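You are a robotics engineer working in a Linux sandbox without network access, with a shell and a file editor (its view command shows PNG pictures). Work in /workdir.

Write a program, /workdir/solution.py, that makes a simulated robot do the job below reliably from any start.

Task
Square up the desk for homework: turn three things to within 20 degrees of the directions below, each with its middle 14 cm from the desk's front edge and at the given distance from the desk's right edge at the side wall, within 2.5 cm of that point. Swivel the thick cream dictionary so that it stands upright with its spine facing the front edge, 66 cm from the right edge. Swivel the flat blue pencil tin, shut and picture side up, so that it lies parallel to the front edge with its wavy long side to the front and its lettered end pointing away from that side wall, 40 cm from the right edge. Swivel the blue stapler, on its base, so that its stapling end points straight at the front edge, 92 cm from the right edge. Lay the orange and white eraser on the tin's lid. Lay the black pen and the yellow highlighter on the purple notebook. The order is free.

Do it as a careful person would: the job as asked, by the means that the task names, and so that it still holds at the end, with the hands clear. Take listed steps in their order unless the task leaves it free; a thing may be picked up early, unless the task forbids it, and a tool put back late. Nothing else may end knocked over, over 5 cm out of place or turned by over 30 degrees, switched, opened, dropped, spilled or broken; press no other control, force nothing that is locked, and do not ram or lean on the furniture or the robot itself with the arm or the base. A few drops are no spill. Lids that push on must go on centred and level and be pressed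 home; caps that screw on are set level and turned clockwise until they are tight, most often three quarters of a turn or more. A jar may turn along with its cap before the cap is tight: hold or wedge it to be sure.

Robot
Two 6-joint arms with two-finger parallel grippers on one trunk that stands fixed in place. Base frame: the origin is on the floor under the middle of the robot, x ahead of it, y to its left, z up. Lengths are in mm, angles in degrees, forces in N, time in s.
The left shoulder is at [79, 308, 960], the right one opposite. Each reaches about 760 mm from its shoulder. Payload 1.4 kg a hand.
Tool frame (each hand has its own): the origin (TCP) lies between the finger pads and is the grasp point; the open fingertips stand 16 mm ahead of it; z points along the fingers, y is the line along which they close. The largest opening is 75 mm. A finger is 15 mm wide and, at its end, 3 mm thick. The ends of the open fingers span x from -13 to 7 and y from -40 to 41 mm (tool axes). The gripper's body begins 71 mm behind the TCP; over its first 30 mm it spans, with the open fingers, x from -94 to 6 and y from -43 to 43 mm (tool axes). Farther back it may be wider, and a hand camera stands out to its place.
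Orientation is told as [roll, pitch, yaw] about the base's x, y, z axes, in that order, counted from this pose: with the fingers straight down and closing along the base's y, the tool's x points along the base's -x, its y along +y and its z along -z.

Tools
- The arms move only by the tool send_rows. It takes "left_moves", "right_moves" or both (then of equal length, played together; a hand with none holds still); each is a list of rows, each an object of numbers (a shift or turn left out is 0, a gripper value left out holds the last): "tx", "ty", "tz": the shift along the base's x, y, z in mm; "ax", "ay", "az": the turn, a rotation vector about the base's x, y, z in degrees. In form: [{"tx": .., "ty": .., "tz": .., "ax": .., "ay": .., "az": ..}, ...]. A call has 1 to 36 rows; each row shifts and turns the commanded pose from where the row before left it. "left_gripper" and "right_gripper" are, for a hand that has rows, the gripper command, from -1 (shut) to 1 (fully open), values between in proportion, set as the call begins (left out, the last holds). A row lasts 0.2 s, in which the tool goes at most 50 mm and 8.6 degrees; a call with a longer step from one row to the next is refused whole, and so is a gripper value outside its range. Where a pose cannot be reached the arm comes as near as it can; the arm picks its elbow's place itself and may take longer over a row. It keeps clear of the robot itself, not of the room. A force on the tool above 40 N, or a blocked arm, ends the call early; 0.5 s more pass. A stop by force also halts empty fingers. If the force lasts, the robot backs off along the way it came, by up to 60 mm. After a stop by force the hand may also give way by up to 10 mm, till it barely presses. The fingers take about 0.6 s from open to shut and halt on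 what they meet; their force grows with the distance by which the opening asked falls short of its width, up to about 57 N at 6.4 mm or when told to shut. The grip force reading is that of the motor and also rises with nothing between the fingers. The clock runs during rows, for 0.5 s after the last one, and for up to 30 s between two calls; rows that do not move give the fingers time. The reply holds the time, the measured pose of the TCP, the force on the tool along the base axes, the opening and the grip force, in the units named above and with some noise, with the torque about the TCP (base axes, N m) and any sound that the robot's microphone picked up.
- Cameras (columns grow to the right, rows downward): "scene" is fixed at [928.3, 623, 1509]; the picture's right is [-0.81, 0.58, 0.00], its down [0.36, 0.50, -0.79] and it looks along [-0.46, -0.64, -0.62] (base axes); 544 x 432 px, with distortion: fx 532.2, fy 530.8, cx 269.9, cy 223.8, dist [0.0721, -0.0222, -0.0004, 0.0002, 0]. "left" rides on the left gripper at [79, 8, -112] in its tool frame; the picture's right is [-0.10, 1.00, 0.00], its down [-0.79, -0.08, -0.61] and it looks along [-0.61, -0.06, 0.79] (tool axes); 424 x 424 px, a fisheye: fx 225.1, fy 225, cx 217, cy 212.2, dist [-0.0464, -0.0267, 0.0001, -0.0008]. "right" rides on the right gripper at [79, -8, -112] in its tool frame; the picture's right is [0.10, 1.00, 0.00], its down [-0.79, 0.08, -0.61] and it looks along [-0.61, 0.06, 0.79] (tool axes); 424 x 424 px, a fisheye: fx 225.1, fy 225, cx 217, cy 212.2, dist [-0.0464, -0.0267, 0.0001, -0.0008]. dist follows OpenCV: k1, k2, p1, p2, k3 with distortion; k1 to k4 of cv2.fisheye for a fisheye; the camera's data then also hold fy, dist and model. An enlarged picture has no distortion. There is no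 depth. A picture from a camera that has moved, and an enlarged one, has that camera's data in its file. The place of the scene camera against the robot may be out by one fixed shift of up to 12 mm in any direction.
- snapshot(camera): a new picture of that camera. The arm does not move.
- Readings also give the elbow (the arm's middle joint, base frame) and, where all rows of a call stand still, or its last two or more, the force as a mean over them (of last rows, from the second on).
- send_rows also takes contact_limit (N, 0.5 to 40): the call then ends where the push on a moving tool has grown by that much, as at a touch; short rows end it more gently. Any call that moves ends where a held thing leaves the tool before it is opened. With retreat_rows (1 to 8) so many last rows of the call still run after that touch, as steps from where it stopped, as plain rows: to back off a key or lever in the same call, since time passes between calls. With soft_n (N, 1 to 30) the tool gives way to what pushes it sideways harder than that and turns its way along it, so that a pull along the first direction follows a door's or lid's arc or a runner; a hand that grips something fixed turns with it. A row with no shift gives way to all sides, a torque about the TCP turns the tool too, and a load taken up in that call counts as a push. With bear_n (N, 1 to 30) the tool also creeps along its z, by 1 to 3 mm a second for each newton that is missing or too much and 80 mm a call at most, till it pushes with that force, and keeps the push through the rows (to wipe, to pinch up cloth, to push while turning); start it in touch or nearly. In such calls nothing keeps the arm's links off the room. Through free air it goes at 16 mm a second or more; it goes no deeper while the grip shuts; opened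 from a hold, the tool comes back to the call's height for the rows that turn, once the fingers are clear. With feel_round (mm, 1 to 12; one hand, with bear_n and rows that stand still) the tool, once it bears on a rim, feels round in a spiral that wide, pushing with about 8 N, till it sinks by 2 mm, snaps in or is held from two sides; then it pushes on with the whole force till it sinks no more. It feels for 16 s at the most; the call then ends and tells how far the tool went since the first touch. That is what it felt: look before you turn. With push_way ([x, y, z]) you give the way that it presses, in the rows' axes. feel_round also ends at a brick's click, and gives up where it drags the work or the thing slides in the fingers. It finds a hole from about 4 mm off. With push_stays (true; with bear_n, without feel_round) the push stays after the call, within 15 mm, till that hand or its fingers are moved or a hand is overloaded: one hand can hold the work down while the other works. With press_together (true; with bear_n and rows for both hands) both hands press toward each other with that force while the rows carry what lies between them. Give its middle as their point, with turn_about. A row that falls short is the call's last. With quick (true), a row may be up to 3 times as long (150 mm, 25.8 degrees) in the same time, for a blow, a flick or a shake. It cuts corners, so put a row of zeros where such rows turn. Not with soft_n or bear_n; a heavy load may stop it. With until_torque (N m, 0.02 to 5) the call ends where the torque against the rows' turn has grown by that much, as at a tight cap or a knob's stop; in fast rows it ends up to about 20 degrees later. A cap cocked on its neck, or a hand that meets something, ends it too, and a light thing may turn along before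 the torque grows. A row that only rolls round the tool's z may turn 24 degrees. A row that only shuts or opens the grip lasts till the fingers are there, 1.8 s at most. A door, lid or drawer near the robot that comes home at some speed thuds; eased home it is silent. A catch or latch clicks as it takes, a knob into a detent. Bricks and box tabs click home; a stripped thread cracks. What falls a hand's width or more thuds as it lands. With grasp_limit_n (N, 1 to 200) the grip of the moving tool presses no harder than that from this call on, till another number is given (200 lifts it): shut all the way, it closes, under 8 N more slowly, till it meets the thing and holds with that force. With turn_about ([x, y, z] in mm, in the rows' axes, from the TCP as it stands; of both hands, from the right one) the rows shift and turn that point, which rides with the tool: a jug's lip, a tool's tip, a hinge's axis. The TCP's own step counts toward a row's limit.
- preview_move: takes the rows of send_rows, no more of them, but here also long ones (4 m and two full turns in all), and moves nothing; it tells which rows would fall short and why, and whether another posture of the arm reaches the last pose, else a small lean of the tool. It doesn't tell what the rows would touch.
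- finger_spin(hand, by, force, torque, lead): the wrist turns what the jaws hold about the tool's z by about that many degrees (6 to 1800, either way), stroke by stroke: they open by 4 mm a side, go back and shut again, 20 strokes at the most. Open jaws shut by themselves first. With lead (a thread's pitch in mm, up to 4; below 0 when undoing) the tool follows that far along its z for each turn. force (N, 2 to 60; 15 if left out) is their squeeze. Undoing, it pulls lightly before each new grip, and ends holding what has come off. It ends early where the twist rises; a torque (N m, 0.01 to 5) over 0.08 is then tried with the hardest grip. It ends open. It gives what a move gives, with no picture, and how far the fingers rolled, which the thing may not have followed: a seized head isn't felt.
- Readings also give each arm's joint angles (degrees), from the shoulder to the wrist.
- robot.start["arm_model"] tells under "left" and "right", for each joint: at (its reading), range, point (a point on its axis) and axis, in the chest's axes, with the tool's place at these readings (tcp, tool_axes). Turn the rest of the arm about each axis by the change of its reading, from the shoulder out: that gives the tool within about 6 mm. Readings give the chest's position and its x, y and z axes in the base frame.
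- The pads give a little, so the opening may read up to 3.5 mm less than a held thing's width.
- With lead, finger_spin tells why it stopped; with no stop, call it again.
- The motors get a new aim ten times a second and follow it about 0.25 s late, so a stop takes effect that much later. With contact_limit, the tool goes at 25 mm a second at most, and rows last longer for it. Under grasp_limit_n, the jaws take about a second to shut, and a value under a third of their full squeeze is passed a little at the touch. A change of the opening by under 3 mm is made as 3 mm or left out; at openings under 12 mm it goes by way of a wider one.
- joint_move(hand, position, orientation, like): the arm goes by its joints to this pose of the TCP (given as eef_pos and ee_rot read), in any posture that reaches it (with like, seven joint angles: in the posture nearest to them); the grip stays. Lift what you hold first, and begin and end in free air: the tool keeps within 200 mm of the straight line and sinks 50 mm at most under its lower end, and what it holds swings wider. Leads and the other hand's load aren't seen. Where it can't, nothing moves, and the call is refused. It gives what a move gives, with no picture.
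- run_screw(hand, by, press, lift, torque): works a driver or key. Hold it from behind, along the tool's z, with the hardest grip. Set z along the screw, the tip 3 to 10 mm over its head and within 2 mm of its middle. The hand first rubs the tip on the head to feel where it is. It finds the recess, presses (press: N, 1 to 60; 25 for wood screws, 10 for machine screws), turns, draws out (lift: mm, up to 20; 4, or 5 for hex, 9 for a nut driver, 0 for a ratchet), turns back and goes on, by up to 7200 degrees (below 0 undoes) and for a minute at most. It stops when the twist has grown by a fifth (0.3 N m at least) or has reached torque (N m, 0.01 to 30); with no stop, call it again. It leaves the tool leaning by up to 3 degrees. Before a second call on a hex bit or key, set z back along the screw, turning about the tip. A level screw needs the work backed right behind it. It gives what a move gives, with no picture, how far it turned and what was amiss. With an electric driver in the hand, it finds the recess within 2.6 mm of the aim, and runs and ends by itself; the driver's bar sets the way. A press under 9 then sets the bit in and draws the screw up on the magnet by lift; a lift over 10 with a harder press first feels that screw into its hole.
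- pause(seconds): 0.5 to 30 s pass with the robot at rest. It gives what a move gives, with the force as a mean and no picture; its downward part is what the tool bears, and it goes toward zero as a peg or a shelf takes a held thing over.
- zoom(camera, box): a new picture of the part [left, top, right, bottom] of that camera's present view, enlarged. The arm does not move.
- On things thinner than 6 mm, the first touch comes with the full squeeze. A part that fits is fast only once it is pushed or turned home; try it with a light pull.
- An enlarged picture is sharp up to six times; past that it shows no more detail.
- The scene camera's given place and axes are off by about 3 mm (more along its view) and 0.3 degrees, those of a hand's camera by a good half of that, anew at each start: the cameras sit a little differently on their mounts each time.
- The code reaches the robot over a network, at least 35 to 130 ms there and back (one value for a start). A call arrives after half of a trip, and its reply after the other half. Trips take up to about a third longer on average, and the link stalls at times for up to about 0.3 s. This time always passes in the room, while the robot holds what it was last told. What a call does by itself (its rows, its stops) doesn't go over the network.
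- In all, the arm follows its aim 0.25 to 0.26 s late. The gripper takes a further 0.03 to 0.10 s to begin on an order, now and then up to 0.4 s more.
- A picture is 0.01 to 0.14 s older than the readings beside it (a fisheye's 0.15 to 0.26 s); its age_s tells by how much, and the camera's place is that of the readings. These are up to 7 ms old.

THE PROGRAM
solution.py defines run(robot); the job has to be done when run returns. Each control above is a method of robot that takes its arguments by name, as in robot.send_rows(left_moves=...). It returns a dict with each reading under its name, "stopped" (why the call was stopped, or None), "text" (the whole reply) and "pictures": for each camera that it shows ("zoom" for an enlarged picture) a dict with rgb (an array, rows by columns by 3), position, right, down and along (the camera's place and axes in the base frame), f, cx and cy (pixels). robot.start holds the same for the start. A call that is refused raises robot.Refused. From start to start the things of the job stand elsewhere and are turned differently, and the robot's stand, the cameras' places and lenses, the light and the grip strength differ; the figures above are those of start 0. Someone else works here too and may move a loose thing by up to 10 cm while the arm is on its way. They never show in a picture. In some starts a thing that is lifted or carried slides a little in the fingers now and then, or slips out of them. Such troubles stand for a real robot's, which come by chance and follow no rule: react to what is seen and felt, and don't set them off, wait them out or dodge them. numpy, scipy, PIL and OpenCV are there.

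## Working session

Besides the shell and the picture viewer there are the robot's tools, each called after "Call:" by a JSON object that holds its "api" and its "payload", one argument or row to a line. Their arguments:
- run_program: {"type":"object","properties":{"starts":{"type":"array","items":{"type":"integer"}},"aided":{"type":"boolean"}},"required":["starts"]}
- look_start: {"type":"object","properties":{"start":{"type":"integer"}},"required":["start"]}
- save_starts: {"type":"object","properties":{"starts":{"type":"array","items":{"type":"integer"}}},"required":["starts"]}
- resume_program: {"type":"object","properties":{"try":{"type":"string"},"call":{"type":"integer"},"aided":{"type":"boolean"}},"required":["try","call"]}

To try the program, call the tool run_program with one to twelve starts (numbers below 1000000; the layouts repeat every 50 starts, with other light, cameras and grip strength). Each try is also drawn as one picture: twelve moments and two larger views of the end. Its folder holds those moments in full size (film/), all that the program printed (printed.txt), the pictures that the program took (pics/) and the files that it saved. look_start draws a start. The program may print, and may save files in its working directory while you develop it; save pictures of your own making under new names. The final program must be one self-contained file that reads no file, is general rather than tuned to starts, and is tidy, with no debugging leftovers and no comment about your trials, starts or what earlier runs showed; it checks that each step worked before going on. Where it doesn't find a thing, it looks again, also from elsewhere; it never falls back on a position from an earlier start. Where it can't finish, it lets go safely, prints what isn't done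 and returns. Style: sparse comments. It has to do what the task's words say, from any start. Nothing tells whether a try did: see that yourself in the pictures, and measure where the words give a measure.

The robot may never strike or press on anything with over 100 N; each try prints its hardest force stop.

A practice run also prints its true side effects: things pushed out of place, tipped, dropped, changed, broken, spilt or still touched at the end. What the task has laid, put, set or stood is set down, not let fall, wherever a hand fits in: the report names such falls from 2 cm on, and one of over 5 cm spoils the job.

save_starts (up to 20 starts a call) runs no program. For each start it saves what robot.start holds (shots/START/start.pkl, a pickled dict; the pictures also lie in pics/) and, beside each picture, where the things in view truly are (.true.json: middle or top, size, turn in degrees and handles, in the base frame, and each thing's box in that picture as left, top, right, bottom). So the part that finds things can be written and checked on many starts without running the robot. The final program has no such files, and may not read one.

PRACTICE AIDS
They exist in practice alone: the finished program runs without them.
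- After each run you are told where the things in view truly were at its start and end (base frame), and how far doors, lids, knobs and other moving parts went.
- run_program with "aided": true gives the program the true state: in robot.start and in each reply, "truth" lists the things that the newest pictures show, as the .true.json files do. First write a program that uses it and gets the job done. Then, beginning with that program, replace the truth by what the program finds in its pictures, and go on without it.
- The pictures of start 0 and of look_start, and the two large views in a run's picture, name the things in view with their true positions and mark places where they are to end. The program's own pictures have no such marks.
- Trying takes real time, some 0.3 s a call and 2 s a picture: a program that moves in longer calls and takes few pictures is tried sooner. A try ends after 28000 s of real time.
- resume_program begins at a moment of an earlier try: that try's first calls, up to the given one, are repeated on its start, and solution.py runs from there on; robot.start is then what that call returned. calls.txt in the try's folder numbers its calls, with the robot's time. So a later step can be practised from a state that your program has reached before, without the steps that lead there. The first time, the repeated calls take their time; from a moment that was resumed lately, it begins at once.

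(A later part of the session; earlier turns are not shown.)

```bash
cd /workdir; cat dev/p4_arm.py dev/p5_world.py
```

```text
# ---------------------------------------------------------------- arms

SIDES = {'right': 1.0, 'left': -1.0}
PARKED = {'right': 8.0, 'left': -25.0}
LIMITS = np.array([(-148, 173), (-88, 118), (26, 175), (-88, 88), (2, 178), (-118, 118)], float)
SHOULDER = np.array([60.0, -300.0, 960.0])
UPPER, FORE, WRIST, BEND = 264.0, 252.3, 74.0, np.radians(13.77)
WRIST_TO_TCP = np.array([44.3, 0.0, 166.3])
TIP = np.array([0.0, 0.0, 16.0])
PLAY = np.array([0.2, 0.62, 0.52, 0.42, 0.38, 0.33])
DROOP = np.array([0.1, 0.17, -0.08, 0.08, 0.05, 0.07])
STIFFNESS = np.array([80, 80, 80, 10, 10, 10], float)
# Balls that fill the hand: x, y, z in the tool frame and radius. Those of a finger count y from its pad.
FINGER_BALLS = np.array([(-1, 1.5, 13.5, 3.5), (-9, 3, 4, 5), (1, 3, 4, 5), (-16, 6, -9, 8), (-2, 6, -9, 8),
                         (-24, 10, -28, 13), (-6, 10, -28, 13), (-26, 14, -58, 25)])
HAND_BALLS = np.array([(-70, -25, -97, 27), (-70, 25, -97, 27), (-18, -25, -97, 27), (-18, 25, -97, 27),
                       (-44, -55, -92, 25), (-44, 55, -92, 25), (-44, 0, -135, 42), (35, 0, -125, 22),
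                       (84, 0, -120, 28)])
FINGERS = 2 * len(FINGER_BALLS)


def arm_axes(heading):
    out = np.stack([np.cos(heading), np.sin(heading), 0 * heading], -1)
    return out, np.cross(UP, out), lambda pitch: np.sin(pitch)[..., None] * out + np.cos(pitch)[..., None] * UP


def forward(hand, q):
    """Tool position and axes, and the joints from the shoulder to the wrist."""
    q, mirror = np.radians(np.moveaxis(q, -1, 0)), np.array([1, SIDES[hand], 1])
    out, across, ray = arm_axes(q[0])
    last = ray(q[1] + q[2] + q[3])
    links = [SHOULDER + 20 * out, UPPER * ray(q[1]), FORE * ray(q[1] + q[2] - BEND), WRIST * last]
    joints = np.cumsum(np.stack(links, -2), -2) * mirror
    z = np.sin(q[4])[..., None] * last + np.cos(q[4])[..., None] * across
    x = np.cross(across, last)
    x = np.cos(q[5])[..., None] * x + np.sin(q[5])[..., None] * np.cross(z, x)
    R = np.stack([x * mirror, np.cross(z * mirror, x * mirror), z * mirror], -1)
    return joints[..., 3, :] + R @ WRIST_TO_TCP, R, joints


def inverse(hand, p, R, straightest):
    """Joint angles for a tool pose. A pose out of reach is drawn in, at its height, till the elbow is at that angle."""
    mirror = np.array([1, SIDES[hand], 1])
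    x, z, w = R[..., 0] * mirror, R[..., 2] * mirror, (p - R @ WRIST_TO_TCP) * mirror - SHOULDER
    heading = np.arctan2(w[..., 1], w[..., 0])
    out, across, ray = arm_axes(heading)
    pitch = np.arctan2((z * out).sum(-1), z[..., 2]) % (2 * np.pi)
    normal = np.cross(across, ray(pitch))
    r, h = (w * out).sum(-1) - 20 - WRIST * np.sin(pitch), w[..., 2] - WRIST * np.cos(pitch)
    reach = UPPER ** 2 + FORE ** 2 + 2 * UPPER * FORE * np.cos(np.radians(straightest) - BEND)
    r = np.minimum(r, np.sqrt(np.maximum(reach - h * h, 0)))
    elbow = np.arccos(np.clip((r * r + h * h - UPPER ** 2 - FORE ** 2) / (2 * UPPER * FORE), -1, 1))
    lift = np.arctan2(r, h) - np.arctan2(FORE * np.sin(elbow), UPPER + FORE * np.cos(elbow))
    return np.degrees(np.stack([heading, lift, elbow + BEND, pitch - lift - elbow - BEND,
                                np.arccos(np.clip((z * across).sum(-1), -1, 1)),
                                np.arctan2((x * np.cross(z, normal)).sum(-1), (x * normal).sum(-1))], -1))


def slack(q):
    return np.minimum(q - LIMITS[:, 0], LIMITS[:, 1] - q).min(-1)


def balls(hand, q, width):
    """Centres and radii of balls that fill the fingers, the hand and the arm."""
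    p, R, joints = forward(hand, q)
    own = np.concatenate([(FINGER_BALLS + [0, width / 2, 0, 0]) * [1, s, 1, 1] for s in (-1, 1)] + [HAND_BALLS])
    _, elbow, knuckle, wrist = np.moveaxis(joints, -2, 0)
    across = unit(np.cross(UP, elbow - knuckle))
    motor = wrist + 55 * np.cross(across, wrist - knuckle) / WRIST
    arm = [(wrist, 42), (motor, 38), (knuckle, 45), (elbow, 55)]
    arm += [(knuckle + t * (elbow - knuckle), 45) for t in (0.25, 0.5, 0.75)]
    centres = np.concatenate([p[..., None, :] + own[:, :3] @ np.swapaxes(R, -1, -2),
                              np.stack([c for c, _ in arm], -2)], -2)
    return centres, np.r_[own[:, 3], [r for _, r in arm]]


class Stopped(Exception):
    pass


class Arm:
    """One arm. q are its joint readings; p and R are where the belief says that the tool truly is."""

    def __init__(self, robot, hand, belief):
        self.robot, self.hand, self.belief = robot, hand, belief
        self.read(robot.start)
        self.home = np.r_[min(self.q[0], PARKED[hand]), self.q[1:5], min(self.q[5], PARKED[hand])]
        self.aim, self.asked, self.sag, self.load = forward(hand, self.q)[:2], self.width, -DROOP, 0.0

    def read(self, reply):
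        self.q = np.delete(np.array(reply[self.hand + '_joint angles'], float), 2)
        self.width, self.reply = reply[self.hand + '_gripper_width'], reply

    def anchor(self):
        """Set the commanded pose, from which rows count, to the measured one."""
        position, orientation, like = (self.reply[self.hand + key] for key in ('_eef_pos', '_ee_rot', '_joint angles'))
        self.aim = forward(self.hand, self.q)[:2]
        with suppress(self.robot.Refused):
            self.read(self.robot.joint_move(hand=self.hand, position=position, orientation=orientation, like=like))

    def errors(self, e=None):
        """Joint offsets, shift and turn between the readings and the truth."""
        e = self.belief[self.hand] if e is None else e
        drift = forward(self.hand, self.home + e[:6])[0] - forward(self.hand, self.home)[0]
        return e[:6], e[6:9] + e[9:12] - drift, turn(e[12:])

    def pose(self, q=None, e=None):
        offsets, shift, twist = self.errors(e)
        p, R, _ = forward(self.hand, (self.q if q is None else q) + offsets)
        return p + shift, twist @ R

    def solve(self, p, R):
        offsets, shift, twist = self.errors()
        return inverse(self.hand, p - shift, twist.T @ R, LIMITS[2, 0] + 1 + offsets[2]) - offsets

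    def balls(self, q=None, width=None):
        offsets, shift, _ = self.errors()
        centres, radii = balls(self.hand, (self.q if q is None else q) + offsets, width or self.width)
        return centres + shift, radii

    def send(self, rows, width=None, **options):
        if width is not None:
            self.asked = width
            options[self.hand + '_gripper'] = float(np.clip(width / 37.5 - 1, -1, 1))
        for k in range(0, len(rows), 36):
            moves = [dict(zip(('tx', 'ty', 'tz', 'ax', 'ay', 'az'), map(float, row))) for row in rows[k:k + 36]]
            try:
                reply = self.robot.send_rows(**{self.hand + '_moves': moves}, **options)
            except self.robot.Refused as refusal:
                reply = {**self.robot.pause(seconds=0.5), 'stopped': str(refusal)}
            self.read(reply)
            if reply['stopped'] or 'out of reach' in reply['text']:
                self.anchor()
                raise Stopped(reply['stopped'] or 'a pose was out of reach')

    def grip(self, width, force=200):
        self.send(np.zeros((4 if width else 7, 6)), width, grasp_limit_n=force)

    def levers(self, q):
        """The lever in metres that a weight in the hand has about each joint."""
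        turned = forward(self.hand, q[..., None, :] + np.degrees(1e-3) * np.eye(6))[0]
        return turned[..., 2] - forward(self.hand, q)[0][..., 2:]

    def through(self, way, pace=32.0):
        """Evenly paced joint angles along a chain of them."""
        p, R, _ = forward(self.hand, way)
        steps = np.maximum(np.linalg.norm(np.diff(p, axis=0), axis=1), np.abs(np.diff(way, axis=0)) @ [6, 5, 4, 3, 3, 4] / 1.5)
        run = np.r_[0, np.cumsum(steps + 1e-6)]
        marks = np.linspace(0, run[-1], 2 + int(run[-1] / pace))[1:]
        return np.stack([np.interp(marks, run, joint) for joint in way.T], 1)

    def follow(self, path, width=None, free=True, load=None):
        """Go through the joint angles, aiming ahead by the joints' play and by what the load bends them."""
        way = np.clip(np.diff(np.r_[[self.q], path], axis=0) / 0.04, -1, 1)
        share = ramp(np.arange(len(path)), -1, min(len(path), 4) - 1)[:, None]
        loads = self.load + share * (0 if load is None else load - self.load)
        aims = path + PLAY * way + self.sag + np.degrees(loads * self.levers(path) / STIFFNESS)
        aims = np.clip(aims, LIMITS[:, 0], LIMITS[:, 1])
        self.load, rows = loads[-1, 0], []
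        for p, R in zip(*forward(self.hand, aims)[:2]):
            step = np.r_[p - self.aim[0], turn_of(R @ self.aim[1].T)]
            n = 1 + int(max(np.linalg.norm(step[:3]) / 45, np.linalg.norm(step[3:]) / 8))
            rows += [step / n] * n
            self.aim = p, R
        self.send(rows + [np.zeros(6)], width)
        (meant, axes, _), (p, R, _) = forward(self.hand, path[-1]), forward(self.hand, self.q)
        if free and (np.linalg.norm(p - meant) > 18 or np.linalg.norm(turn_of(R @ axes.T)) > 3.5):
            self.anchor()
        elif free:
            self.sag = np.clip(self.sag + 0.6 * np.abs(way[-1]) * np.clip(path[-1] - self.q, -1, 1), -1.5, 1.5)

    def bear(self, load):
        """Take up that many newtons of a held thing's weight, on the spot."""
        if load != self.load:
            self.follow(np.tile(self.q, (4, 1)), free=False, load=load)

    def settle(self, p, R):
        """Correct the tool's pose, most exactly along the line on which the fingers close."""
        for _ in range(3):
            now, axes = self.pose()
            if (np.abs((now - p) @ R) < [4, 1, 4]).all() and np.linalg.norm(turn_of(axes @ R.T)) < 1.2:
                break
            self.follow(self.solve(p, R)[None])

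    def line(self, p, R, pace=15.0, free=True):
        now, axes = self.pose()
        spin = turn_of(R @ axes.T)
        n = 1 + int(max(np.linalg.norm(p - now), 4 * np.linalg.norm(spin)) / pace)
        t = np.arange(1, n + 1)[:, None] / n
        self.follow(self.solve(now + t * (p - now), np.array([turn(v) for v in t * spin]) @ axes), free=free)


# ---------------------------------------------------------------- what is known

THINGS = ('book', 'notebook', 'tin', 'stapler', 'highlighter', 'eraser', 'pen')
SWIVEL = {'tin': (140, 400, -90), 'book': (140, 660, 0), 'stapler': (140, 920, 0)}
LAY = {'highlighter': 'notebook', 'pen': 'notebook', 'eraser': 'tin'}
STRIP = (340, 1250)
WOBBLE = np.array([1.5, 1.5, 1.5, 0.35, 0.35, 0.35])
ARM_SPREAD = np.r_[1, 1, 1, 3.5, 3.5, 3.5, 7, 7, 7, WOBBLE]


class Belief:
    """A Kalman filter over the scene camera's error, each arm's errors and the poses of the desk and the things."""

    def __init__(self):
        blocks = {'scene': [7, 7, 7, 0.3, 0.3, 0.3], 'left': ARM_SPREAD, 'right': ARM_SPREAD, 'desk': [1, 1, 1]}
        blocks.update((name, [1, 1, 1]) for name in THINGS)
        ends = np.cumsum([len(b) for b in blocks.values()])
        self.index = {name: np.arange(end - len(b), end) for (name, b), end in zip(blocks.items(), ends)}
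        self.x, self.P = np.zeros(ends[-1]), np.diag(np.concatenate(list(blocks.values())) ** 2.0)
        self.level, self.sure, self.held = {}, {}, None

    def __getitem__(self, name):
        return self.x[self.index[name]]

    def put(self, name, pose, z, spread=(12, 12, 8)):
        i = self.index[name]
        self.P[i], self.P[:, i] = 0, 0
        self.x[i], self.P[i, i], self.level[name] = pose, np.square(spread), z

    def loosen(self, name, spread):
        i = self.index[name]
        self.P[i, i] += np.square(spread)

    def wobble(self, hand, keep):
        i = self.index[hand][-6:]
        self.x[i] *= keep
        self.P[i] *= keep
        self.P[:, i] *= keep
        self.P[i, i] += (1 - keep ** 2) * WOBBLE ** 2

    def update(self, H, change, covariance):
        before = H @ self.P @ H.T
        K = np.linalg.solve(before, H @ self.P).T
        self.x += K @ change
        self.P -= K @ (before - covariance) @ K.T
        self.P = (self.P + self.P.T) / 2

    def marks(self):
        return [Mark(name, self[name], z) for name, z in self.level.items()]

    def place(self, name):
        return np.r_[self[name], self.level[name]]

    def riders(self, name):
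        return [other for other in LAY if self.level.get(other) and self.base_of(other) == name]

    def move(self, name, place):
        """Put the thing, with whatever lies on it, at that place."""
        for rider in self.riders(name):
            swivel = place[2] - self[name][2]
            self.x[self.index[rider]] = place[:3] + about_z(swivel) @ (self[rider] - self[name])
        self.x[self.index[name]], self.level[name] = place[:3], place[3]

    def doubtful(self):
        return [name for name in self.level if self.sure.get(name, 9) < 2 and SHAPES[name].ends == 360]

    def on_desk(self, x, y, yaw=0.0):
        desk = self['desk']
        return desk + about_z(desk[2]) @ [x, y, yaw]

    def base_of(self, name, pose=None):
        """The thing that a small thing lies on, if any."""
        middle = placed(np.zeros(3), self[name] if pose is None else pose)
        return next((m.name for m in self.marks() if name in LAY and m.name in LAY.values() and m.covers(middle)), None)


class Eyes:
    def __init__(self, robot, belief, arms):
        self.robot, self.belief, self.arms = robot, belief, arms
        self.pictures = robot.start['pictures']
        self.gain = {camera: white_balance(self.pictures[camera]['rgb']) for camera in ('scene', *arms)}
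        self.last, self.mount = {hand: arm.q for hand, arm in arms.items()}, {}
        self.rng, self.seam = np.random.default_rng(0), None
        for hand, arm in arms.items():
            view, (p, R) = View(self.pictures[hand], self.gain[hand]), arm.pose()
            self.mount[hand] = (p - view.pos) @ view.R, view.R.T @ R

    def open(self, camera, picture):
        """The picture's view from where the belief has its camera, and how that place depends on the belief."""
        arm = self.arms.get(camera)
        view = View(picture, self.gain[camera], self.mount.get(camera), arm.width if arm else 0)
        pos, R = view.pos, view.R

        def place(e):
            if not arm:
                return pos + e[:3], turn(e[3:]) @ R
            p, axes = arm.pose(e=e)
            axes = axes @ view.tool[1].T
            return p - axes @ view.tool[0], axes

        if arm:
            self.belief.wobble(camera, 0.9 * np.exp(-np.linalg.norm(arm.q - self.last[camera]) / 40))
            self.last[camera] = arm.q
        others = [np.column_stack(a.balls()) + [0, 0, 0, 12] for a in self.arms.values() if a is not arm]
        view.screens = np.concatenate(others)
        e = self.belief[camera]
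        view.camera, view.guess = camera, place(e)
        view.pos, view.R = view.guess
        view.slope = np.array([np.r_[p - view.pos, turn_of(axes @ view.R.T)] * 100
                               for p, axes in map(place, e + 0.01 * np.eye(len(e)))]).T
        return view

    def align(self, view, start=None, skip=()):
        """Fit the view to the things that it should show; from many starts while its camera's place is vague."""
        belief = self.belief
        everything = belief.marks()
        view.pos, view.R = view.guess
        for m in everything:
            m.measure(view, everything, 4)
        skip = {belief.held, *skip}
        names = [m.name for m in everything if m.count >= 6 and m.name not in skip]
        rest = [m for m in everything if m.name not in names]
        H = np.zeros((6 + 3 * len(names), len(belief.x)))
        H[:6, belief.index[view.camera]] = view.slope
        for k, name in enumerate(names):
            H[6 + 3 * k + np.arange(3), belief.index[name]] = 1
        prior = H @ belief.P @ H.T
        vague = start is None and np.trace(prior[3:6, 3:6]) > 3
        starts = [np.zeros(6) if start is None else start]
        if vague:
            starts += list(self.rng.multivariate_normal(starts[0], prior[:6, :6], 24))
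        results = []
        for x in starts:
            view.pos, view.R = view.guess
            marks = [Mark(name, belief[name], belief.level[name]) for name in names]
            x = np.r_[x, np.zeros(3 * len(names))] if start is not None else prior[:, :6] @ np.linalg.solve(prior[:6, :6], x)
            x, covariance = fit(view, marks, prior, (20, 14, 8, 5) if vague else (10, 6, 4), rest, x)
            score = sum(np.sqrt(m.count) * m.support ** 2 for m in marks) - 0.1 * x @ np.linalg.solve(prior, x)
            results.append((score, marks, (H, x, covariance), (view.pos, view.R)))
        _, marks, outcome, (view.pos, view.R) = max(results, key=lambda r: r[0])
        return marks, outcome

    def study(self, view, fresh=()):
        """Learn from a view; search it for things that are unknown, not where they were or named as fresh.
        Returns the things that it shows and those that it should show but does not."""
        belief = self.belief
        for name in belief.level:
            belief.loosen(name, (0.4, 0.4, 0.05 if name == 'desk' else 0.2))
        for name in fresh:
            belief.loosen(name, (1.5, 1.5, 1) if view.tool else (5, 5, 3))
        marks, outcome = self.align(view)
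        tracked, weak = {m.name: m for m in marks}, {m.name for m in marks if m.support < 0.55}
        if weak:
            marks, outcome = self.align(view, skip=weak)
        gone = {m.name for m in tracked.values() if m.support < 0.4 and m.count >= 20 and m.seen > 0.45}
        found = {name for name in THINGS if name != belief.held and (name in {*fresh, *gone} or name not in belief.level)
                 and self.search(view, name, tracked.get(name))}
        if found:
            marks, outcome = self.align(view, outcome[1][:6], weak - found)
        belief.update(*outcome)
        self.place_corner()
        gone -= {'desk', *found}
        for name in () if view.tool else gone:
            del belief.level[name]
        return [m.name for m in marks if m.support > 0.6], gone

    def search(self, view, name, tracked):
        """Whether the view shows the thing elsewhere than tracked has it; the belief then takes that place."""
        belief, shape = self.belief, SHAPES[name]
        x, y, yaw = belief[name]
        hint = (yaw, belief.sure[name]) if name in belief.sure else (SWIVEL.get(name, [0] * 3)[2], 0.3)
        front, right, _ = belief['desk']
        area = np.array([[front - 30, front + STRIP[0] + (10 if name in LAY else 60)], [right - 10, right + STRIP[1]]])
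        if name in belief.level:
            area = np.clip([[x - 220, x + 220], [y - 220, y + 220]], area[:, :1], area[:, 1:])
        others = [m for m in belief.marks() if m.name != name]
        bases = [None] + [m for m in others if name in belief.sure and m.name in (LAY.get(name), belief.base_of(name))]
        found = [(mark, sure) for base in bases for mark, sure in spot(view, name, area.ravel(), base, others, hint)
                 if relative(placed(np.zeros(3), mark.pose), belief['desk'])[0] > 3]
        if not found:
            return False
        mark, sure = max(found, key=lambda match: match[0].worth())
        apart = np.linalg.norm(mark.pose[:2] - (tracked or mark).pose[:2])
        if tracked and (tracked.worth() > 0.85 * mark.worth()
                        or tracked.support > 0.65 and (tracked.z or apart > shape.size[0] / 2)):
            if apart > 15 or abs(wrap(mark.pose[2] - yaw, 180)) > 12 or mark.worth() < 0.85 * tracked.worth():
                return False
            belief.sure[name] = sure
            if abs(wrap(mark.pose[2] - yaw, shape.ends)) < 90:
                return False
        belief.put(name, mark.pose, mark.z)
        belief.sure[name] = sure
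        for other in others:
            if name not in LAY and other.name in LAY and not other.z and mark.covers(placed(np.zeros(3), other.pose)):
                del belief.level[other.name]
        return True

    def look(self, hand, fresh=()):
        """Look with the hand, and ask the scene camera about whatever the hand's camera misses.
        If a fresh thing is in its place after all, the arm's errors are estimated anew."""
        belief, picture = self.belief, self.robot.snapshot(camera=hand)['pictures'][hand]
        seen, gone = self.study(self.open(hand, picture), fresh)
        places = {name: belief.place(name) for name in fresh if name in gone}
        for name in THINGS:
            if name in belief.level and name not in seen and name in {*gone, *fresh}:
                seen += self.inspect(name)
        if any(name in belief.level and np.abs(belief.place(name) - at).max() < 8 for name, at in places.items()):
            belief.loosen(hand, ARM_SPREAD / 2)
            again, gone = self.study(self.open(hand, picture), fresh)
            seen += again
        return seen, gone

    def zoom(self, points):
        """An enlarged scene picture that holds the given points."""
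        whole = self.open('scene', self.pictures['scene'])
        uv = whole.project(points).clip(0, whole.size)
        half = np.clip(np.max(np.ptp(uv, axis=0) / whole.size) / 2, 0.09, 0.5) * whole.size
        middle = np.clip((uv.min(0) + uv.max(0)) / 2, half, whole.size - half)
        frame = np.r_[np.ceil(middle - half), np.floor(middle + half)]
        return self.robot.zoom(camera='scene', box=frame.tolist())['pictures']['zoom']

    def inspect(self, name):
        picture = self.zoom(placed(box(-170, 170, -170, 170, 0, SHAPES[name].size[2]), self.belief[name]))
        return self.study(self.open('scene', picture), [name])[0]

    def scan(self, fresh=()):
        for y in range(0, STRIP[1] - 200, 270):
            picture = self.zoom(placed(box(-20, STRIP[0], y - 30, y + 380, 0, 60), self.belief['desk']))
            self.study(self.open('scene', picture), [*fresh, *self.belief.doubtful()])

    def place_corner(self):
        """Slide the desk's corner along the front edge to where the scene camera saw the wall."""
        belief, view = self.belief, self.open('scene', self.pictures['scene'])
        ray = view.R @ self.seam
        point = view.pos + ray * (DESK_Z - view.pos[2]) / ray[2]
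        belief.x[belief.index['desk']] = belief.on_desk(0, relative(point, belief['desk'])[1])

    def survey(self):
        belief = self.belief
        whole = self.open('scene', self.pictures['scene'])
        front, seams = front_edge([whole]), []
        for y in (-550, -750, -350):
            picture = self.zoom(placed(box(0, 340, y - 130, y + 130, 0, 0), front))
            seams.append(wall_line(self.open('scene', picture), front))
            if seams[-1][0] > 0.7:
                break
        _, corner = max(seams, key=lambda seam: seam[0])
        self.seam = (placed(np.array([170.0, 0, 0]), corner) - whole.pos) @ whole.R
        belief.put('desk', corner, 0, (30, 1, 2))
        self.study(whole)
        self.scan()
        views = [self.open(hand, self.pictures[hand]) for hand in self.arms]
        views = [view for view in views if len(self.study(view, belief.doubtful())[0]) > 1]
        front = front_edge([self.open('scene', self.pictures['scene']), *views])
        if abs(relative(placed(np.zeros(3), front), belief['desk'])[0]) > 12:
            belief.put('desk', front, 0, (6, 1, 0.5))
            self.place_corner()
            self.scan()
```

```bash
cd /workdir; cat dev/p6_plan.py
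```

```text
# ---------------------------------------------------------------- planning
# A place is x, y, yaw and the height above the desk; a grasp is the tool's pose in the thing's frame.

# Where the fingertips may go (along, across and up the thing; the first is best), by how much their closing
# may swivel it, their opening and force, and how high the thing is carried. What is not lifted slides,
# with so many newtons of its weight taken off the desk.
Grip = namedtuple('Grip', 'along across height skew opening force lift relief', defaults=(0, 0))
SKEWS = (0, -12, 12, -24, 24)
GRIPS = {
    'pen': Grip((0, -25, 25), (0, -3, 3), (0,), SKEWS, 27, 25, 15),
    'highlighter': Grip((0, -20, 20), (0, -4, 4), (0,), SKEWS, 36, 25, 15),
    'eraser': Grip((0,), (0, -4, 4), (0,), SKEWS, 41, 25, 15),
    'tin': Grip((-60, 25, 70), (2,), (5,), (0,), 75, 25),
    'stapler': Grip((20, -10, -35, 50, -55), (0,), (4,), SKEWS, 75, 25),
    'book': Grip((0, -12, 12, -24, 24, -40, 40), (0,), (175, 150), (0,), 75, 200, relief=5.5),
}
CLEAR = 12
Plan = namedtuple('Plan', 'name arm grasp skew route cost frees', defaults=(None,))


def grid(*axes):
    return np.stack(np.meshgrid(*axes, indexing='ij'), -1).reshape(-1, len(axes)).astype(float)


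def raised(places, by):
    return places + np.multiply.outer(by, [0, 0, 0, 1])


def depth(name, grasp):
    """How far the fingertips reach below the thing's top."""
    return SHAPES[name].size[2] - (grasp[0] + grasp[1] @ TIP)[..., 2]


def spread(points, places):
    """Points of a thing's own frame at each of the places."""
    at = np.stack([places[..., 0], places[..., 1], DESK_Z + places[..., 3]], -1)
    return points @ np.swapaxes(about_z(places[..., 2]), -1, -2) + at[..., None, :]


def tool_at(grasp, places):
    return spread(grasp[0][..., None, :], places)[..., 0, :], about_z(places[..., 2]) @ grasp[1]


def skewed(name, grasp, skew, place):
    """The thing's place once fingers that stand askew to it have closed."""
    z = grasp[1][..., 2]
    pivot = grasp[0] + grasp[1] @ TIP + z * (depth(name, grasp) / 2 / np.minimum(z[..., 2], -0.5))[..., None]
    moved = ((about_z(place[2]) - about_z(place[2] + skew)) @ pivot[..., None])[..., 0]
    return place + np.stack([moved[..., 0], moved[..., 1], skew, 0 * skew], -1)


def hover(arm, p, R):
    """A pose to look from: higher than this one and nearer to the shoulder."""
    return p + 45 * UP + 30 * unit((SHOULDER * [1, SIDES[arm.hand], 1] - p) * [1, 1, 0]), R


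def grasps(name):
    """Tool positions and axes, skews and costs."""
    grip, book = GRIPS[name], name == 'book'
    options = grid(grip.along, grip.across, grip.height, (0, 180), np.arange(-10, 86 if book else 61, 5), grip.skew)
    flip, lean, skew = options[:, 3:].T
    R = about_z(flip) @ Rotation.from_rotvec(np.outer(lean, [0, -1, 0]), degrees=True).as_matrix() @ DOWN
    cost = np.abs(options - options[0]) @ [0.07 if book or grip.lift else 0.006, 0.3, 0.02, 0, 0, 0.15]
    return options[:, :3] - R @ TIP, R, skew, cost + ((lean - 15) / (45 if book else 25)) ** 2


def footprint(name):
    x, y, _ = SHAPES[name].body[-1]
    points = grid(np.linspace(-x, x, int(x / 5) + 2), np.linspace(-y, y, int(y / 5) + 2), [1])
    if name == 'tin':
        points = points[[cv2.pointPolygonTest(np.float32(TIN_LID), tuple(p[:2]), True) > -4 for p in points]]
    return points


def gaps(points, boxes):
    best = np.full(points.shape[:-1], 500.0)
    for pose, z, corners in boxes:
        local = relative(points, pose, z)
        best = np.minimum(best, np.linalg.norm(local - np.clip(local, corners[0], corners[-1]), axis=-1))
    return best


class Planner:
    """daring is by how many mm the fingers may pass things closer than usual; failures vary the choice of grasp."""

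    def __init__(self, belief, arms):
        self.belief, self.arms, self.rng = belief, arms, np.random.default_rng(0)
        self.daring, self.failures = 0, dict.fromkeys(THINGS, 0)

    def opening(self, name):
        return min(75, max(GRIPS[name].opening - 1.5 * self.daring, SHAPES[name].size[1] + 8))

    def boxes(self, names):
        return [(self.belief[name], self.belief.level[name], SHAPES[name].body) for name in names]

    def obstacles(self, without=()):
        desk = self.belief['desk']
        wall, back = box(-2000, 2000, -500, 0, -800, 2000), box(STRIP[0] + 10, 900, 0, 1400, 0, 120)
        trunk = box(-50, 150, -400, 400, 0, 120)
        return self.boxes(name for name in THINGS if name in self.belief.level and name not in without) + [
            (desk, 0, wall), (desk, 0, back), (np.zeros(3), 0, trunk)]

    def room(self, arm, q, width, touching=()):
        """What clearance the arm has to spare. Its fingers may touch the named things and the desk."""
        centres, radii = arm.balls(q, width)
        gap = gaps(centres, self.obstacles(touching))
        near = self.boxes(touching) + [(self.belief['desk'], 0, box(0, 900, 0, 1400, -40, 0))]
        first = FINGERS if touching else 0
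        gap[..., first:] = np.minimum(gap[..., first:], gaps(centres[..., first:, :], near))
        other = next(a for a in self.arms.values() if a is not arm)
        rest, sizes = other.balls(other.home, 75)
        for centre, size in zip(rest[sizes > 25], sizes[sizes > 25]):
            gap = np.minimum(gap, np.linalg.norm(centres - centre, axis=-1) - size - 15)
        return (gap - radii - np.where(np.arange(len(radii)) < FINGERS, 2 - self.daring, 7)).min(-1)

    def strain(self, arm, name, p, R, touching):
        """What it costs to have the tool there, infinite where the arm cannot, and the joint angles."""
        q = arm.solve(p, R)
        free = slack(q)
        cost, ok = np.full(free.shape, np.inf), free > 4
        room = self.room(arm, q[ok], self.opening(name), touching)
        cost[ok] = np.where(room > 0, 3 * ramp(-free[ok], -24, -4) ** 2 + 4 * ramp(-room, -22, 0) ** 2, np.inf)
        return cost, q

    def visits(self, arm, name, grasp, places, base):
        """Strain for each grasp at each place, with the way down to it."""
        grasp, touching = (grasp[0][:, None], grasp[1][:, None]), self.touching(name, base)
        p, R = tool_at(grasp, places)
        cost, q = self.strain(arm, name, p, R, touching)
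        ok = np.isfinite(cost)
        above = (p + (depth(name, grasp)[..., None] + CLEAR) * UP)[ok], R[ok]
        cost[ok] += 0.2 * sum(self.strain(arm, name, *pose, touching)[0] for pose in (above, hover(arm, *above)))
        return cost, q

    def touching(self, name, base):
        return {name, *self.belief.riders(name), base or name}

    def clear(self, name, places):
        return gaps(spread(footprint(name), places), self.obstacles([name, *self.belief.riders(name)])).min(-1)

    def goals(self, name, within):
        """The places where the thing may end, and their costs."""
        belief = self.belief
        if name in SWIVEL:
            off = grid(*[np.arange(-18, 19, 6)] * 2, (0, -7, 7), [0])
            off = off[np.hypot(off[:, 0], off[:, 1]) <= within]
            places, cost = np.r_[belief.on_desk(*SWIVEL[name]), 0] + off, 2 * ((off / 7) ** 2).sum(1)
            gap = self.clear(name, places)
            return places[gap > 4], (cost + 3 * ramp(-gap, -12, -4))[gap > 4]
        base, lane = SHAPES[LAY[name]], 25 if LAY[name] == 'notebook' else 0
        along, side, yaw = grid((0, -20, 20, -40, 40), np.unique([-lane, lane, -1.7 * lane, 1.7 * lane]), np.arange(0, 360, 15)).T
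        local = np.c_[(about_z(yaw) @ np.c_[along, side, 0 * side][..., None])[:, :2, 0], yaw, 0 * yaw + base.size[2]]
        margin = (base.body[-1, :2] - np.abs(spread(SHAPES[name].body, local)[..., :2])).min((1, 2))
        cost = 3 * ramp(-margin, -22, 0) + (along / 30) ** 2 + (np.abs(side) - lane) / 15 + np.sin(np.radians(2 * yaw)) ** 2 / 2
        pose = belief[LAY[name]]
        places = np.c_[placed(local[:, :3] * [1, 1, 0], pose)[:, :2], yaw + pose[2], local[:, 3]]
        others = self.obstacles([name, LAY[name]])
        ok = (margin > -6) & (gaps(spread(footprint(name), places), others).min(-1) > 12)
        return places[ok], cost[ok]

    def stops(self, name):
        """Free places on the desk near the thing."""
        start = self.belief.place(name) * [1, 1, 1, 0]
        off = grid(*[np.arange(-160, 161, 40)] * 2, (0, -25, 25, -50, 50, -90, 90), [0])
        places = start + off
        inside = relative(spread(SHAPES[name].body, places), self.belief['desk'])[..., 0].min(-1) > 10
        ok = inside & (self.clear(name, places) > 20) & (np.abs(off).sum(1) > 0)
        return places[ok], np.linalg.norm(off, axis=1)[ok] / 60

    def route(self, arm, name, grasp, start, goal, base):
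        """Places through which the thing can go, close to the desk, or None."""
        goal = np.r_[goal[:2], start[2] + wrap(goal[2] - start[2]), goal[3]]
        touching = self.touching(name, base) | self.touching(name, self.belief.base_of(name))
        lift, t = GRIPS[name].lift, np.linspace(0, 1, 25)[:, None]
        ends = raised(np.array([start, goal]) * [1, 1, 1, 0], max(start[3], goal[3]))
        need = np.clip(self.clear(name, ends).min() - 1, np.where(np.abs(t[:, 0] - 0.5) < 0.36, 0.5, -1), 6)
        floor = max(self.belief.level[name], goal[3])
        bends = grid(*[np.arange(-120, 121, 40)] * 2, np.array([0, -0.5, 0.5]) * (goal[2] - start[2]), [0])
        bends = bends[np.argsort(np.linalg.norm(bends, axis=1), kind='stable')]
        for batch in np.split(bends, [1, 20, 70]):
            for height in [floor + lift] + [SHAPES['tin'].size[2] + lift] * (name in LAY):
                routes = start + t * (goal - start) + np.sin(np.pi * t) * batch[:, None]
                routes[..., 3] = height
                on_desk = relative(spread(np.zeros((1, 3)), routes), self.belief['desk'])[..., 0, 0]
                routes = routes[(on_desk.min(1) > min(30, on_desk[0, 0] - 1)) & (self.clear(name, routes) > need).all(1)]
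                cost, q = self.strain(arm, name, *tool_at(grasp, routes), touching)
                ok = np.isfinite(cost).all(1) & (np.abs(np.diff(q, axis=1)).max((1, 2), initial=0) < 40)
                if ok.any():
                    return np.r_[[start], routes[np.argmax(ok)], [goal]]
        return None

    def plans(self, name, places, costs, base=None, held=None):
        """Ways to bring the thing to one of the places with one grasp, the best first."""
        place, options = self.belief.place(name), []
        for arm in [held.arm] if held else self.arms.values():
            if held:
                (p, R), skew, cost, first = (a[None] for a in held.grasp), np.zeros(1), np.zeros(1), arm.q[None, None]
            else:
                p, R, skew, cost = grasps(name)
                starts = skewed(name, (p, R), skew, place)
                extra, first = self.visits(arm, name, (p, R), starts[:, None], self.belief.base_of(name))
                cost = cost + extra[:, 0] + max(0, self.failures[name] - 1) * 2 * self.rng.random(len(cost))
                cost[(skew != 0) & (self.clear(name, starts) < 10 - self.daring)] = np.inf
                count = len(GRIPS[name].skew)
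                best = np.arange(0, len(cost), count) + cost.reshape(-1, count).argmin(1)
                best = best[np.isfinite(cost[best])]
                p, R, skew, cost, first = (a[best] for a in (p, R, skew, cost, first))
            extra, last = self.visits(arm, name, (p, R), places, base)
            travel = np.abs(last - first).max(-1, initial=0)
            total = np.where(travel < 170, cost[:, None] + costs + extra + travel / 90, np.inf)
            best = [np.unravel_index(i, total.shape) for i in np.argsort(total, None)[:400]]
            options += [(total[g, k], arm, (p[g], R[g]), skew[g], k) for g, k in best if np.isfinite(total[g, k])]
        tried = []
        for cost, arm, grasp, skew, k in sorted(options, key=lambda option: option[0]):
            key = np.r_[places[k], grasp[0], 100 * grasp[1][:, 0], 100 * SIDES[arm.hand]]
            if len(tried) < 12 and all(np.abs(key - old).max() > 24 for old in tried):
                tried.append(key)
                start = skewed(name, grasp, skew, place)
                route = self.route(arm, name, grasp, start, places[k], base)
                lookout = arm.solve(*hover(arm, *tool_at(grasp, raised(start, depth(name, grasp) + CLEAR))))
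                if route is not None and (held or self.way(arm, arm.home, lookout, 75) is not None):
                    yield Plan(name, arm, grasp, skew, route, cost)

    def direct(self, name, within=9, held=None):
        return next(self.plans(name, *self.goals(name, within), LAY.get(name), held), None)

    def halfway(self, name, within=9):
        """A move to a place from which a second grasp can finish the job."""
        goals, costs = self.goals(name, within)
        places, way = self.stops(name)
        onward = np.full(len(places), np.inf)
        p, R, skew, cost = grasps(name)
        p, R, cost = (a[skew == 0] for a in (p, R, cost))
        for arm in self.arms.values():
            end = cost + (self.visits(arm, name, (p, R), goals, LAY.get(name))[0] + costs).min(1, initial=np.inf)
            ok = np.isfinite(end)
            extra = self.visits(arm, name, (p[ok], R[ok]), places, None)[0]
            onward = np.minimum(onward, (end[ok, None] + extra).min(0, initial=np.inf))
        ok = np.isfinite(onward)
        return next((plan for plan in self.plans(name, places[ok], (way + onward)[ok])
                     if self.supposing(name, plan.route[-1], name, within)), None)

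    def supposing(self, name, place, job, within=18):
        """Whether the job could be done with the named thing at that place, or gone."""
        belief = self.belief
        x, level = belief.x.copy(), dict(belief.level)
        belief.move(name, place)
        try:
            return self.direct(job, within) is not None
        finally:
            belief.x, belief.level = x, level

    def make_room(self, job, names):
        """A move of one of the named things that frees the way for the job."""
        for name in names:
            if name not in (job, LAY.get(job)) and self.supposing(name, np.array([-2000.0, 0, 0, 0]), job):
                places, cost = self.stops(name)
                ends = [self.belief[job]] + ([self.belief.on_desk(*SWIVEL[job])] if job in SWIVEL else [])
                gap = gaps(spread(footprint(name), places), [(pose, 0, SHAPES[job].body) for pose in ends]).min(-1)
                for plan in self.plans(name, places, cost + 10 * ramp(-gap, -110, -20)):
                    if self.supposing(name, plan.route[-1], job):
                        return plan._replace(frees=job)
        return None

    def way(self, arm, start, goal, width):
        """Joint angles that take the empty hand from start to goal through free air, or None."""
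        nodes = [start, goal, arm.home]
        for p, R in (arm.pose(start), arm.pose(goal)):
            inward = unit((SHOULDER * [1, SIDES[arm.hand], 1] - p) * [1, 1, 0])
            lifted = np.array([p + up * UP + back * inward for up, back in grid((50, 130, 220, 300), (0, 80, 170))])
            nodes += list(arm.solve(lifted, np.broadcast_to(R, (len(lifted), 3, 3))))
        regular = len(nodes)
        for end in (start, goal):
            near = end + self.rng.normal(0, 1, (200, 6)) * np.linspace(4, 20, 200)[:, None]
            nodes += list(near[(slack(near) > 5) & (self.room(arm, near, width) > 15)][::3][:20])
        nodes, t = np.array(nodes), np.linspace(0, 1, 24)[:, None]
        nodes[2:] = np.clip(nodes[2:], LIMITS[:, 0] + 5, LIMITS[:, 1] - 5)
        need = min(3.0, self.room(arm, nodes[:2], width).min() - 3)
        for count in (2, regular, len(nodes)):
            i, j = np.triu_indices(count, 1)
            room = self.room(arm, nodes[i, None] + t * (nodes[j] - nodes[i])[:, None], width)
            crowding = ramp(-room, -30, 0).mean(1)
            length = (np.abs(nodes[j] - nodes[i]) @ [3, 3, 3, 1, 1, 0.5] + 10) * (1 + 6 * crowding)
            graph = np.zeros((count, count))
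            graph[i, j] = np.where(room.min(1) > need, length, 0)
            _, before = shortest_path(graph, directed=False, indices=1, return_predecessors=True)
            if before[0] >= 0 and (count > 2 or room.min() > min(20.0, room[0, 0] - 2, room[0, -1] - 2)):
                visited = [0]
                while visited[-1] != 1:
                    visited.append(before[visited[-1]])
                return nodes[visited]
        return None
```

```bash
cd /workdir; cat dev/p7_work.py; cat dev/devtail.py; cat dev/brief.sh
```

```text
# ---------------------------------------------------------------- doing the job

ORDER = ('highlighter', 'pen', 'tin', 'eraser', 'book', 'stapler')


class Worker:
    def __init__(self, robot):
        self.belief = Belief()
        self.arms = {hand: Arm(robot, hand, self.belief) for hand in SIDES}
        self.eyes = Eyes(robot, self.belief, self.arms)
        self.planner = Planner(self.belief, self.arms)
        self.moves, self.tries = dict.fromkeys(THINGS, 0), dict.fromkeys(THINGS, 0)
        self.freed = None

    def travel(self, arm, goal, width=None):
        way = self.planner.way(arm, arm.q, goal, max(width or 0, arm.width))
        if way is None:
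            raise Stopped('no free way')
        arm.follow(arm.through(way), width)

    def rest(self, but=None):
        for arm in self.arms.values():
            if arm is not but and np.abs(arm.q - arm.home).max() > 3:
                self.travel(arm, arm.home)

    def unchanged(self, places, name):
        """Whether everything is still about where a plan for the named thing assumed it."""
        for other, place in places.items():
            if other not in self.belief.level:
                return False
            off = self.belief.place(other) - place
            size = max(np.hypot(*off[:2]), abs(wrap(off[2], 360 if other == name else 180)))
            if size > (12 if other == name else 20) + 2 * self.tries[name]:
                return False
        return True

    def approach(self, plan):
        """Bring the open fingers round the thing, looking on the way. False if the plan no longer holds."""
        name, arm, belief = plan.name, plan.arm, self.belief
        places = {other: belief.place(other) for other in THINGS if other in belief.level}
        top = depth(name, plan.grasp)

        def tool(lift):
            return tool_at(plan.grasp, raised(skewed(name, plan.grasp, plan.skew, belief.place(name)), lift))

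        def confirmed(clearly):
            seen, missed = self.eyes.look(arm.hand, [name])
            doubted = name in missed and (name not in seen or self.tries[name] < 3)
            if doubted or (clearly and name not in seen):
                belief.level.pop(name, None)
            elif SHAPES[name].ends == 180:
                belief.x[belief.index[name][2]] = places[name][2] + wrap(belief[name][2] - places[name][2], 180)
            return self.unchanged(places, name)

        self.rest(but=arm)
        self.travel(arm, arm.solve(*hover(arm, *tool(top + CLEAR))), self.planner.opening(name))
        if not confirmed(clearly=True):
            return False
        arm.line(*tool(top + CLEAR))
        if not confirmed(clearly=False):
            return False
        arm.settle(*tool(top + CLEAR))
        for lift in (top - 12, 0) if name in SWIVEL else (-5,):
            p, R = tool(lift)
            arm.line(p, R, 8, free=False)
            short = arm.pose()[0][2] - p[2]
            if short > (7 if name in SWIVEL else 12):
                raise Stopped('the fingers landed on something')
        if short > 7:
            arm.line(p + (short - 3) * UP, R, free=False)
        self.eyes.look(arm.hand)
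        return self.unchanged(places, name)

    def held_place(self, plan):
        p, R = plan.arm.pose()
        axes = R @ plan.grasp[1].T
        at = p - axes @ plan.grasp[0]
        return np.array([at[0], at[1], np.degrees(np.arctan2(axes[1, 0], axes[0, 0])), 0.0])

    def carry(self, plan):
        """Take the held thing along its route, up to where it is to be lowered."""
        arm, lift, route = plan.arm, GRIPS[plan.name].lift, plan.route[1:-1]
        way = np.r_[[arm.q], arm.solve(*tool_at(plan.grasp, route))]
        if lift:
            arm.follow(arm.through(way[:2], 10), free=False)
        arm.follow(arm.through(way[1:], 16 if lift else 9), free=False, load=GRIPS[plan.name].relief)
        aim = route[-1]
        for _ in range(0 if lift else 3):
            short = route[-1] - self.held_place(plan)
            short[2] = wrap(short[2])
            if not 3 < np.abs(short).max() < 30:
                break
            aim = aim + 0.9 * short
            arm.line(*tool_at(plan.grasp, aim), 3, free=False)

    def shift(self, plan):
        name, arm, grip, belief = plan.name, plan.arm, GRIPS[plan.name], self.belief
        arm.grip(0, grip.force)
        width = arm.width
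        if not 0.55 * SHAPES[name].size[1] < width < SHAPES[name].size[1] + 6:
            raise Stopped('the fingers did not close on it')
        belief.held = name
        belief.move(name, skewed(name, plan.grasp, plan.skew, belief.place(name)))
        base = belief.base_of(name, plan.route[-1, :3])
        route = self.planner.route(arm, name, plan.grasp, belief.place(name), plan.route[-1], base)
        plan = plan if route is None else plan._replace(route=route)
        arm.bear(grip.relief / 2)
        for _ in range(3):
            try:
                self.carry(plan)
            finally:
                belief.move(name, self.held_place(plan))
            if arm.width < width - 5:
                raise Stopped('it slipped out')
            if not base:
                return
            target = {base: belief.place(base)}
            self.eyes.look(arm.hand, [base])
            if base not in belief.level:
                self.eyes.scan()
            if base not in belief.level or self.unchanged(target, name):
                return
            plan = self.planner.direct(name, held=plan)
            if plan is None:
                return

    def let_go(self, plan):
        """Set down what the hand holds, open it, lift it clear and look at the result."""
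        name, arm, grip, belief = plan.name, plan.arm, GRIPS[plan.name], self.belief
        if belief.held:
            place = self.held_place(plan)
            base = belief.base_of(name, place[:3])
            place[3] = SHAPES[base].size[2] if base else 0
            belief.move(name, place)
            for moved in (name, *belief.riders(name)):
                belief.put(moved, belief[moved], belief.level[moved], (5, 5, 4))
            with suppress(Stopped):
                arm.bear(0)
                if grip.lift and arm.width > 0.4 * SHAPES[name].size[1]:
                    arm.line(*tool_at(plan.grasp, raised(place, -4)), 5, free=False)
        held, belief.held, arm.load = belief.held, None, 0.0
        for _ in range(2):
            with suppress(Stopped):
                if min(arm.asked, arm.width) < self.planner.opening(name) - 4:
                    arm.grip(self.planner.opening(name))
        p, R = arm.pose()
        clear = DESK_Z + belief.level.get(name, 0) + SHAPES[name].size[2] + CLEAR - (R @ TIP)[2]
        if held or p[2] < clear + 20:
            p[2] = max(p[2], clear)
            arm.line(p, R, 10)
            q = arm.solve(*hover(arm, p, R))
            if slack(q) > 2 and self.planner.room(arm, q, arm.width) > 0:
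                arm.line(*hover(arm, p, R), 20)
            self.eyes.look(arm.hand, [name])

    def miss(self, name):
        """How far a thing is from where the task wants it, as a share of what the task allows."""
        belief = self.belief
        if name not in belief.level or LAY.get(name, name) not in belief.level:
            return np.inf
        if name in LAY:
            base = SHAPES[LAY[name]]
            off = np.abs(relative(placed(np.zeros(3), belief[name]), belief[LAY[name]])[:2])
            return (off / (base.body[-1, :2] - 8)).max() if belief.level[name] else np.inf
        off = belief[name] - belief.on_desk(*SWIVEL[name])
        return max(np.hypot(*off[:2]) / 25, abs(wrap(off[2])) / 20)

    def undone(self):
        return [name for name in ORDER
                if self.miss(name) > (0.85 if name in LAY else min(0.4 + 0.12 * self.moves[name], 0.9))]

    def choose(self):
        """The next move; the fingers' clearance is cut only where there is no other."""
        known = [name for name in ORDER if name in self.belief.level and LAY.get(name, name) in self.belief.level]
        jobs = sorted((name for name in self.undone() if name in known and self.tries[name] < 9),
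                      key=lambda name: self.tries[name] // 3)
        for self.planner.daring in (0, 4, 8):
            if plan := self.best(jobs, jobs + [name for name in known if name not in jobs]):
                return plan
        return None

    def best(self, jobs, movable):
        planner, awkward = self.planner, []
        if self.freed in jobs and (plan := planner.direct(self.freed) or planner.direct(self.freed, 18)):
            return plan
        for plan in filter(None, map(planner.direct, jobs)):
            if plan.cost < 6:
                return plan
            awkward.append(plan)
        others = chain(map(planner.halfway, jobs), (planner.direct(name, 18) for name in jobs),
                       (planner.halfway(name, 18) for name in jobs), (planner.make_room(name, movable) for name in jobs))
        return min(awkward, key=lambda plan: plan.cost) if awkward else next(filter(None, others), None)

    def find(self):
        """Look for things whose place is unknown: with the scene camera, then from above the front edge."""
        def lost():
            return any(name not in self.belief.level for name in THINGS)

        if lost():
            self.rest()
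            self.eyes.scan()
        for hand, y in (('right', 480), ('right', 220), ('left', 700), ('left', 1000)):
            arm = self.arms[hand]
            q = arm.solve(np.r_[self.belief.on_desk(20, y)[:2], 1050], DOWN)
            if lost() and slack(q) > 4 and self.planner.room(arm, q, 75) > 10:
                self.rest(but=arm)
                self.travel(arm, q, 75)
                self.eyes.look(hand)

    def step(self):
        """Do one move. False if a fresh look at the whole desk leaves none to do."""
        self.find()
        plan = self.choose()
        if plan is None:
            self.rest()
            self.eyes.scan(ORDER)
            self.find()
            plan = self.choose()
        if plan is None:
            return False
        self.tries[plan.name] += 1
        self.planner.failures[plan.name] += 1
        try:
            if self.approach(plan):
                self.shift(plan)
                self.moves[plan.name] += 1
                self.freed, self.planner.failures[plan.name] = plan.frees, 0
        finally:
            self.let_go(plan)
        return True

    def run(self):
        self.eyes.survey()
        for _ in range(40):
            try:
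                if not self.step():
                    break
            except Stopped as trouble:
                print('Interrupted:', trouble)
        with suppress(Stopped):
            self.rest()
        left = [name for name in ORDER if self.miss(name) > 1]
        print('Not done: ' + ', '.join(left) if left else 'Done.')


def run(robot):
    Worker(robot).run()


# ---- development only
import pickle, time, traceback
np.set_printoptions(suppress=True, linewidth=200, precision=1)
_N={'book':'book','blue pencil tin':'tin','stapler':'stapler','eraser':'eraser','pen':'pen','highlighter':'highlighter','notebook':'notebook'}
class Spy:
    def __init__(s, robot):
        s.r, s.start, s.Refused, s.log, s.truth = robot, robot.start, robot.Refused, [('start', {}, robot.start)], {}
        s.note(robot.start)
    def note(s, r):
        for t in r.get('truth') or []:
            if t['name'] in _N:
                n=_N[t['name']]; v=np.array([*t['centre'],t['yaw']+(90 if n in('book','notebook') else 0)],float)
                if n in s.truth and (np.abs(v-s.truth[n])[:3].max()>1.5): T('      TRUTH',n,s.truth[n],'->',v)
                s.truth[n]=v
    def __getattr__(s, name):
        def call(**kw):
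            r = getattr(s.r, name)(**kw); s.log.append((name, kw, r)); s.note(r)
            if r.get('stopped'): T('   STOPPED', r['stopped'])
            for line in r.get('text','').split('\n'):
                if 'sound' in line or 'heard' in line: T('   ', line[:150])
            return r
        return call
_trace=None; _spy=None; _views=[]
def T(*a): print(len(_spy.log)-1 if _spy else 0, *a, file=_trace, flush=True)
def _wrap(cls, name, before=None, after=None):
    f=getattr(cls,name)
    def g(self,*a,**k):
        if before: before(self,*a,**k)
        r=f(self,*a,**k)
        if after: after(self,r,*a,**k)
        return r
    setattr(cls,name,g)
def _plan(w,p):
    if p is None: T('PLAN none', w.undone()); return
    T('PLAN',p.name,p.arm.hand,'lean',round(np.degrees(np.arccos(-p.grasp[1][2,2]))),'tip',p.grasp[0]+p.grasp[1]@TIP,'skew',p.skew,'DARING'*(w.planner.daring//4),'cost',round(p.cost,1),p.route[0],'->',p.route[-1])
def _study(e,r,view,fresh=()):
    if r[1]: T('  GONE',r[1])
    b=e.belief; M=b.marks()
    for m in M: m.measure(view,M,4)
    T('  look',view.camera,' '.join(f'{m.name[:3]}{"*"*(m.name in fresh)}:{m.support:.2f}/{m.count}' for m in M if m.count>=6),'LOST '+str([n for n in THINGS if n not in b.level]) if len(b.level)<8 else '',
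      *[b.place(n) for n in fresh[:1] if n in b.level], 'dz %.1f'%(e.arms[view.camera].pose()[0][2]-DESK_Z) if view.tool else '')
    _views.append((len(_spy.log)-1,view.camera,view.pos,view.R,{n:b.place(n) for n in b.level},b.held,b.x.copy(),b.P.astype(np.float32),dict(b.sure),list(fresh)))
def _follow(a,r,path,*x,**k):
    d=forward(a.hand,a.q)[0]-forward(a.hand,path[-1])[0]; rep=_spy.log[-1][2]
    T('    move',a.hand[0],len(path),'err',d,'dq',a.q-path[-1],'F',np.array(rep[a.hand+'_force']).round(),'w',a.width,'load %.1f'%a.load if a.load else '')
_wrap(Arm,'anchor',after=lambda a,r: T('  STOPPED anchor',a.hand,a.reply[a.hand+'_eef_pos'],a.aim[0],a.reply[a.hand+'_force'])); _wrap(Worker,'choose',after=_plan); _wrap(Eyes,'study',after=_study); _wrap(Arm,'follow',after=_follow)
_wrap(Arm,'grip',after=lambda a,r,*x,**k: T('    grip',x,a.width,_spy.log[-1][2][a.hand+'_finger_force']))
_run = run; _print = print
def run(robot):
    global _trace,_spy
    _trace=open('trace.txt','w'); _spy = Spy(robot); t = time.process_time()
    try: _run(_spy)
    except Exception: T(traceback.format_exc()); raise
    finally:
        print('calls', len(_spy.log), 'pics', sum(n in ('zoom', 'snapshot') for n, _, _ in _spy.log), 'cpu', round(time.process_time() - t))
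        pickle.dump((_spy.log,_views), open('log.pkl', 'wb'))
#!/bin/sh
# plans, grips, stops, losses and truth changes outside of holds
for d in "$@"; do echo "== $d"; awk '
/ grip \(0/ {hold=1} / grip \([1-9]/ {hold=0}
/PLAN|INJECT|STOPPED|GONE|LOST|Traceback|Error|sound|heard/ {print; next}
/TRUTH/ {if(!hold) print; next}
/ grip \(0/ {print}' $d/trace.txt | sed 's/  */ /g; s/ skew 0.0//; s/\. / /g; s/\.\]/]/g' | cut -c1-170; done
```

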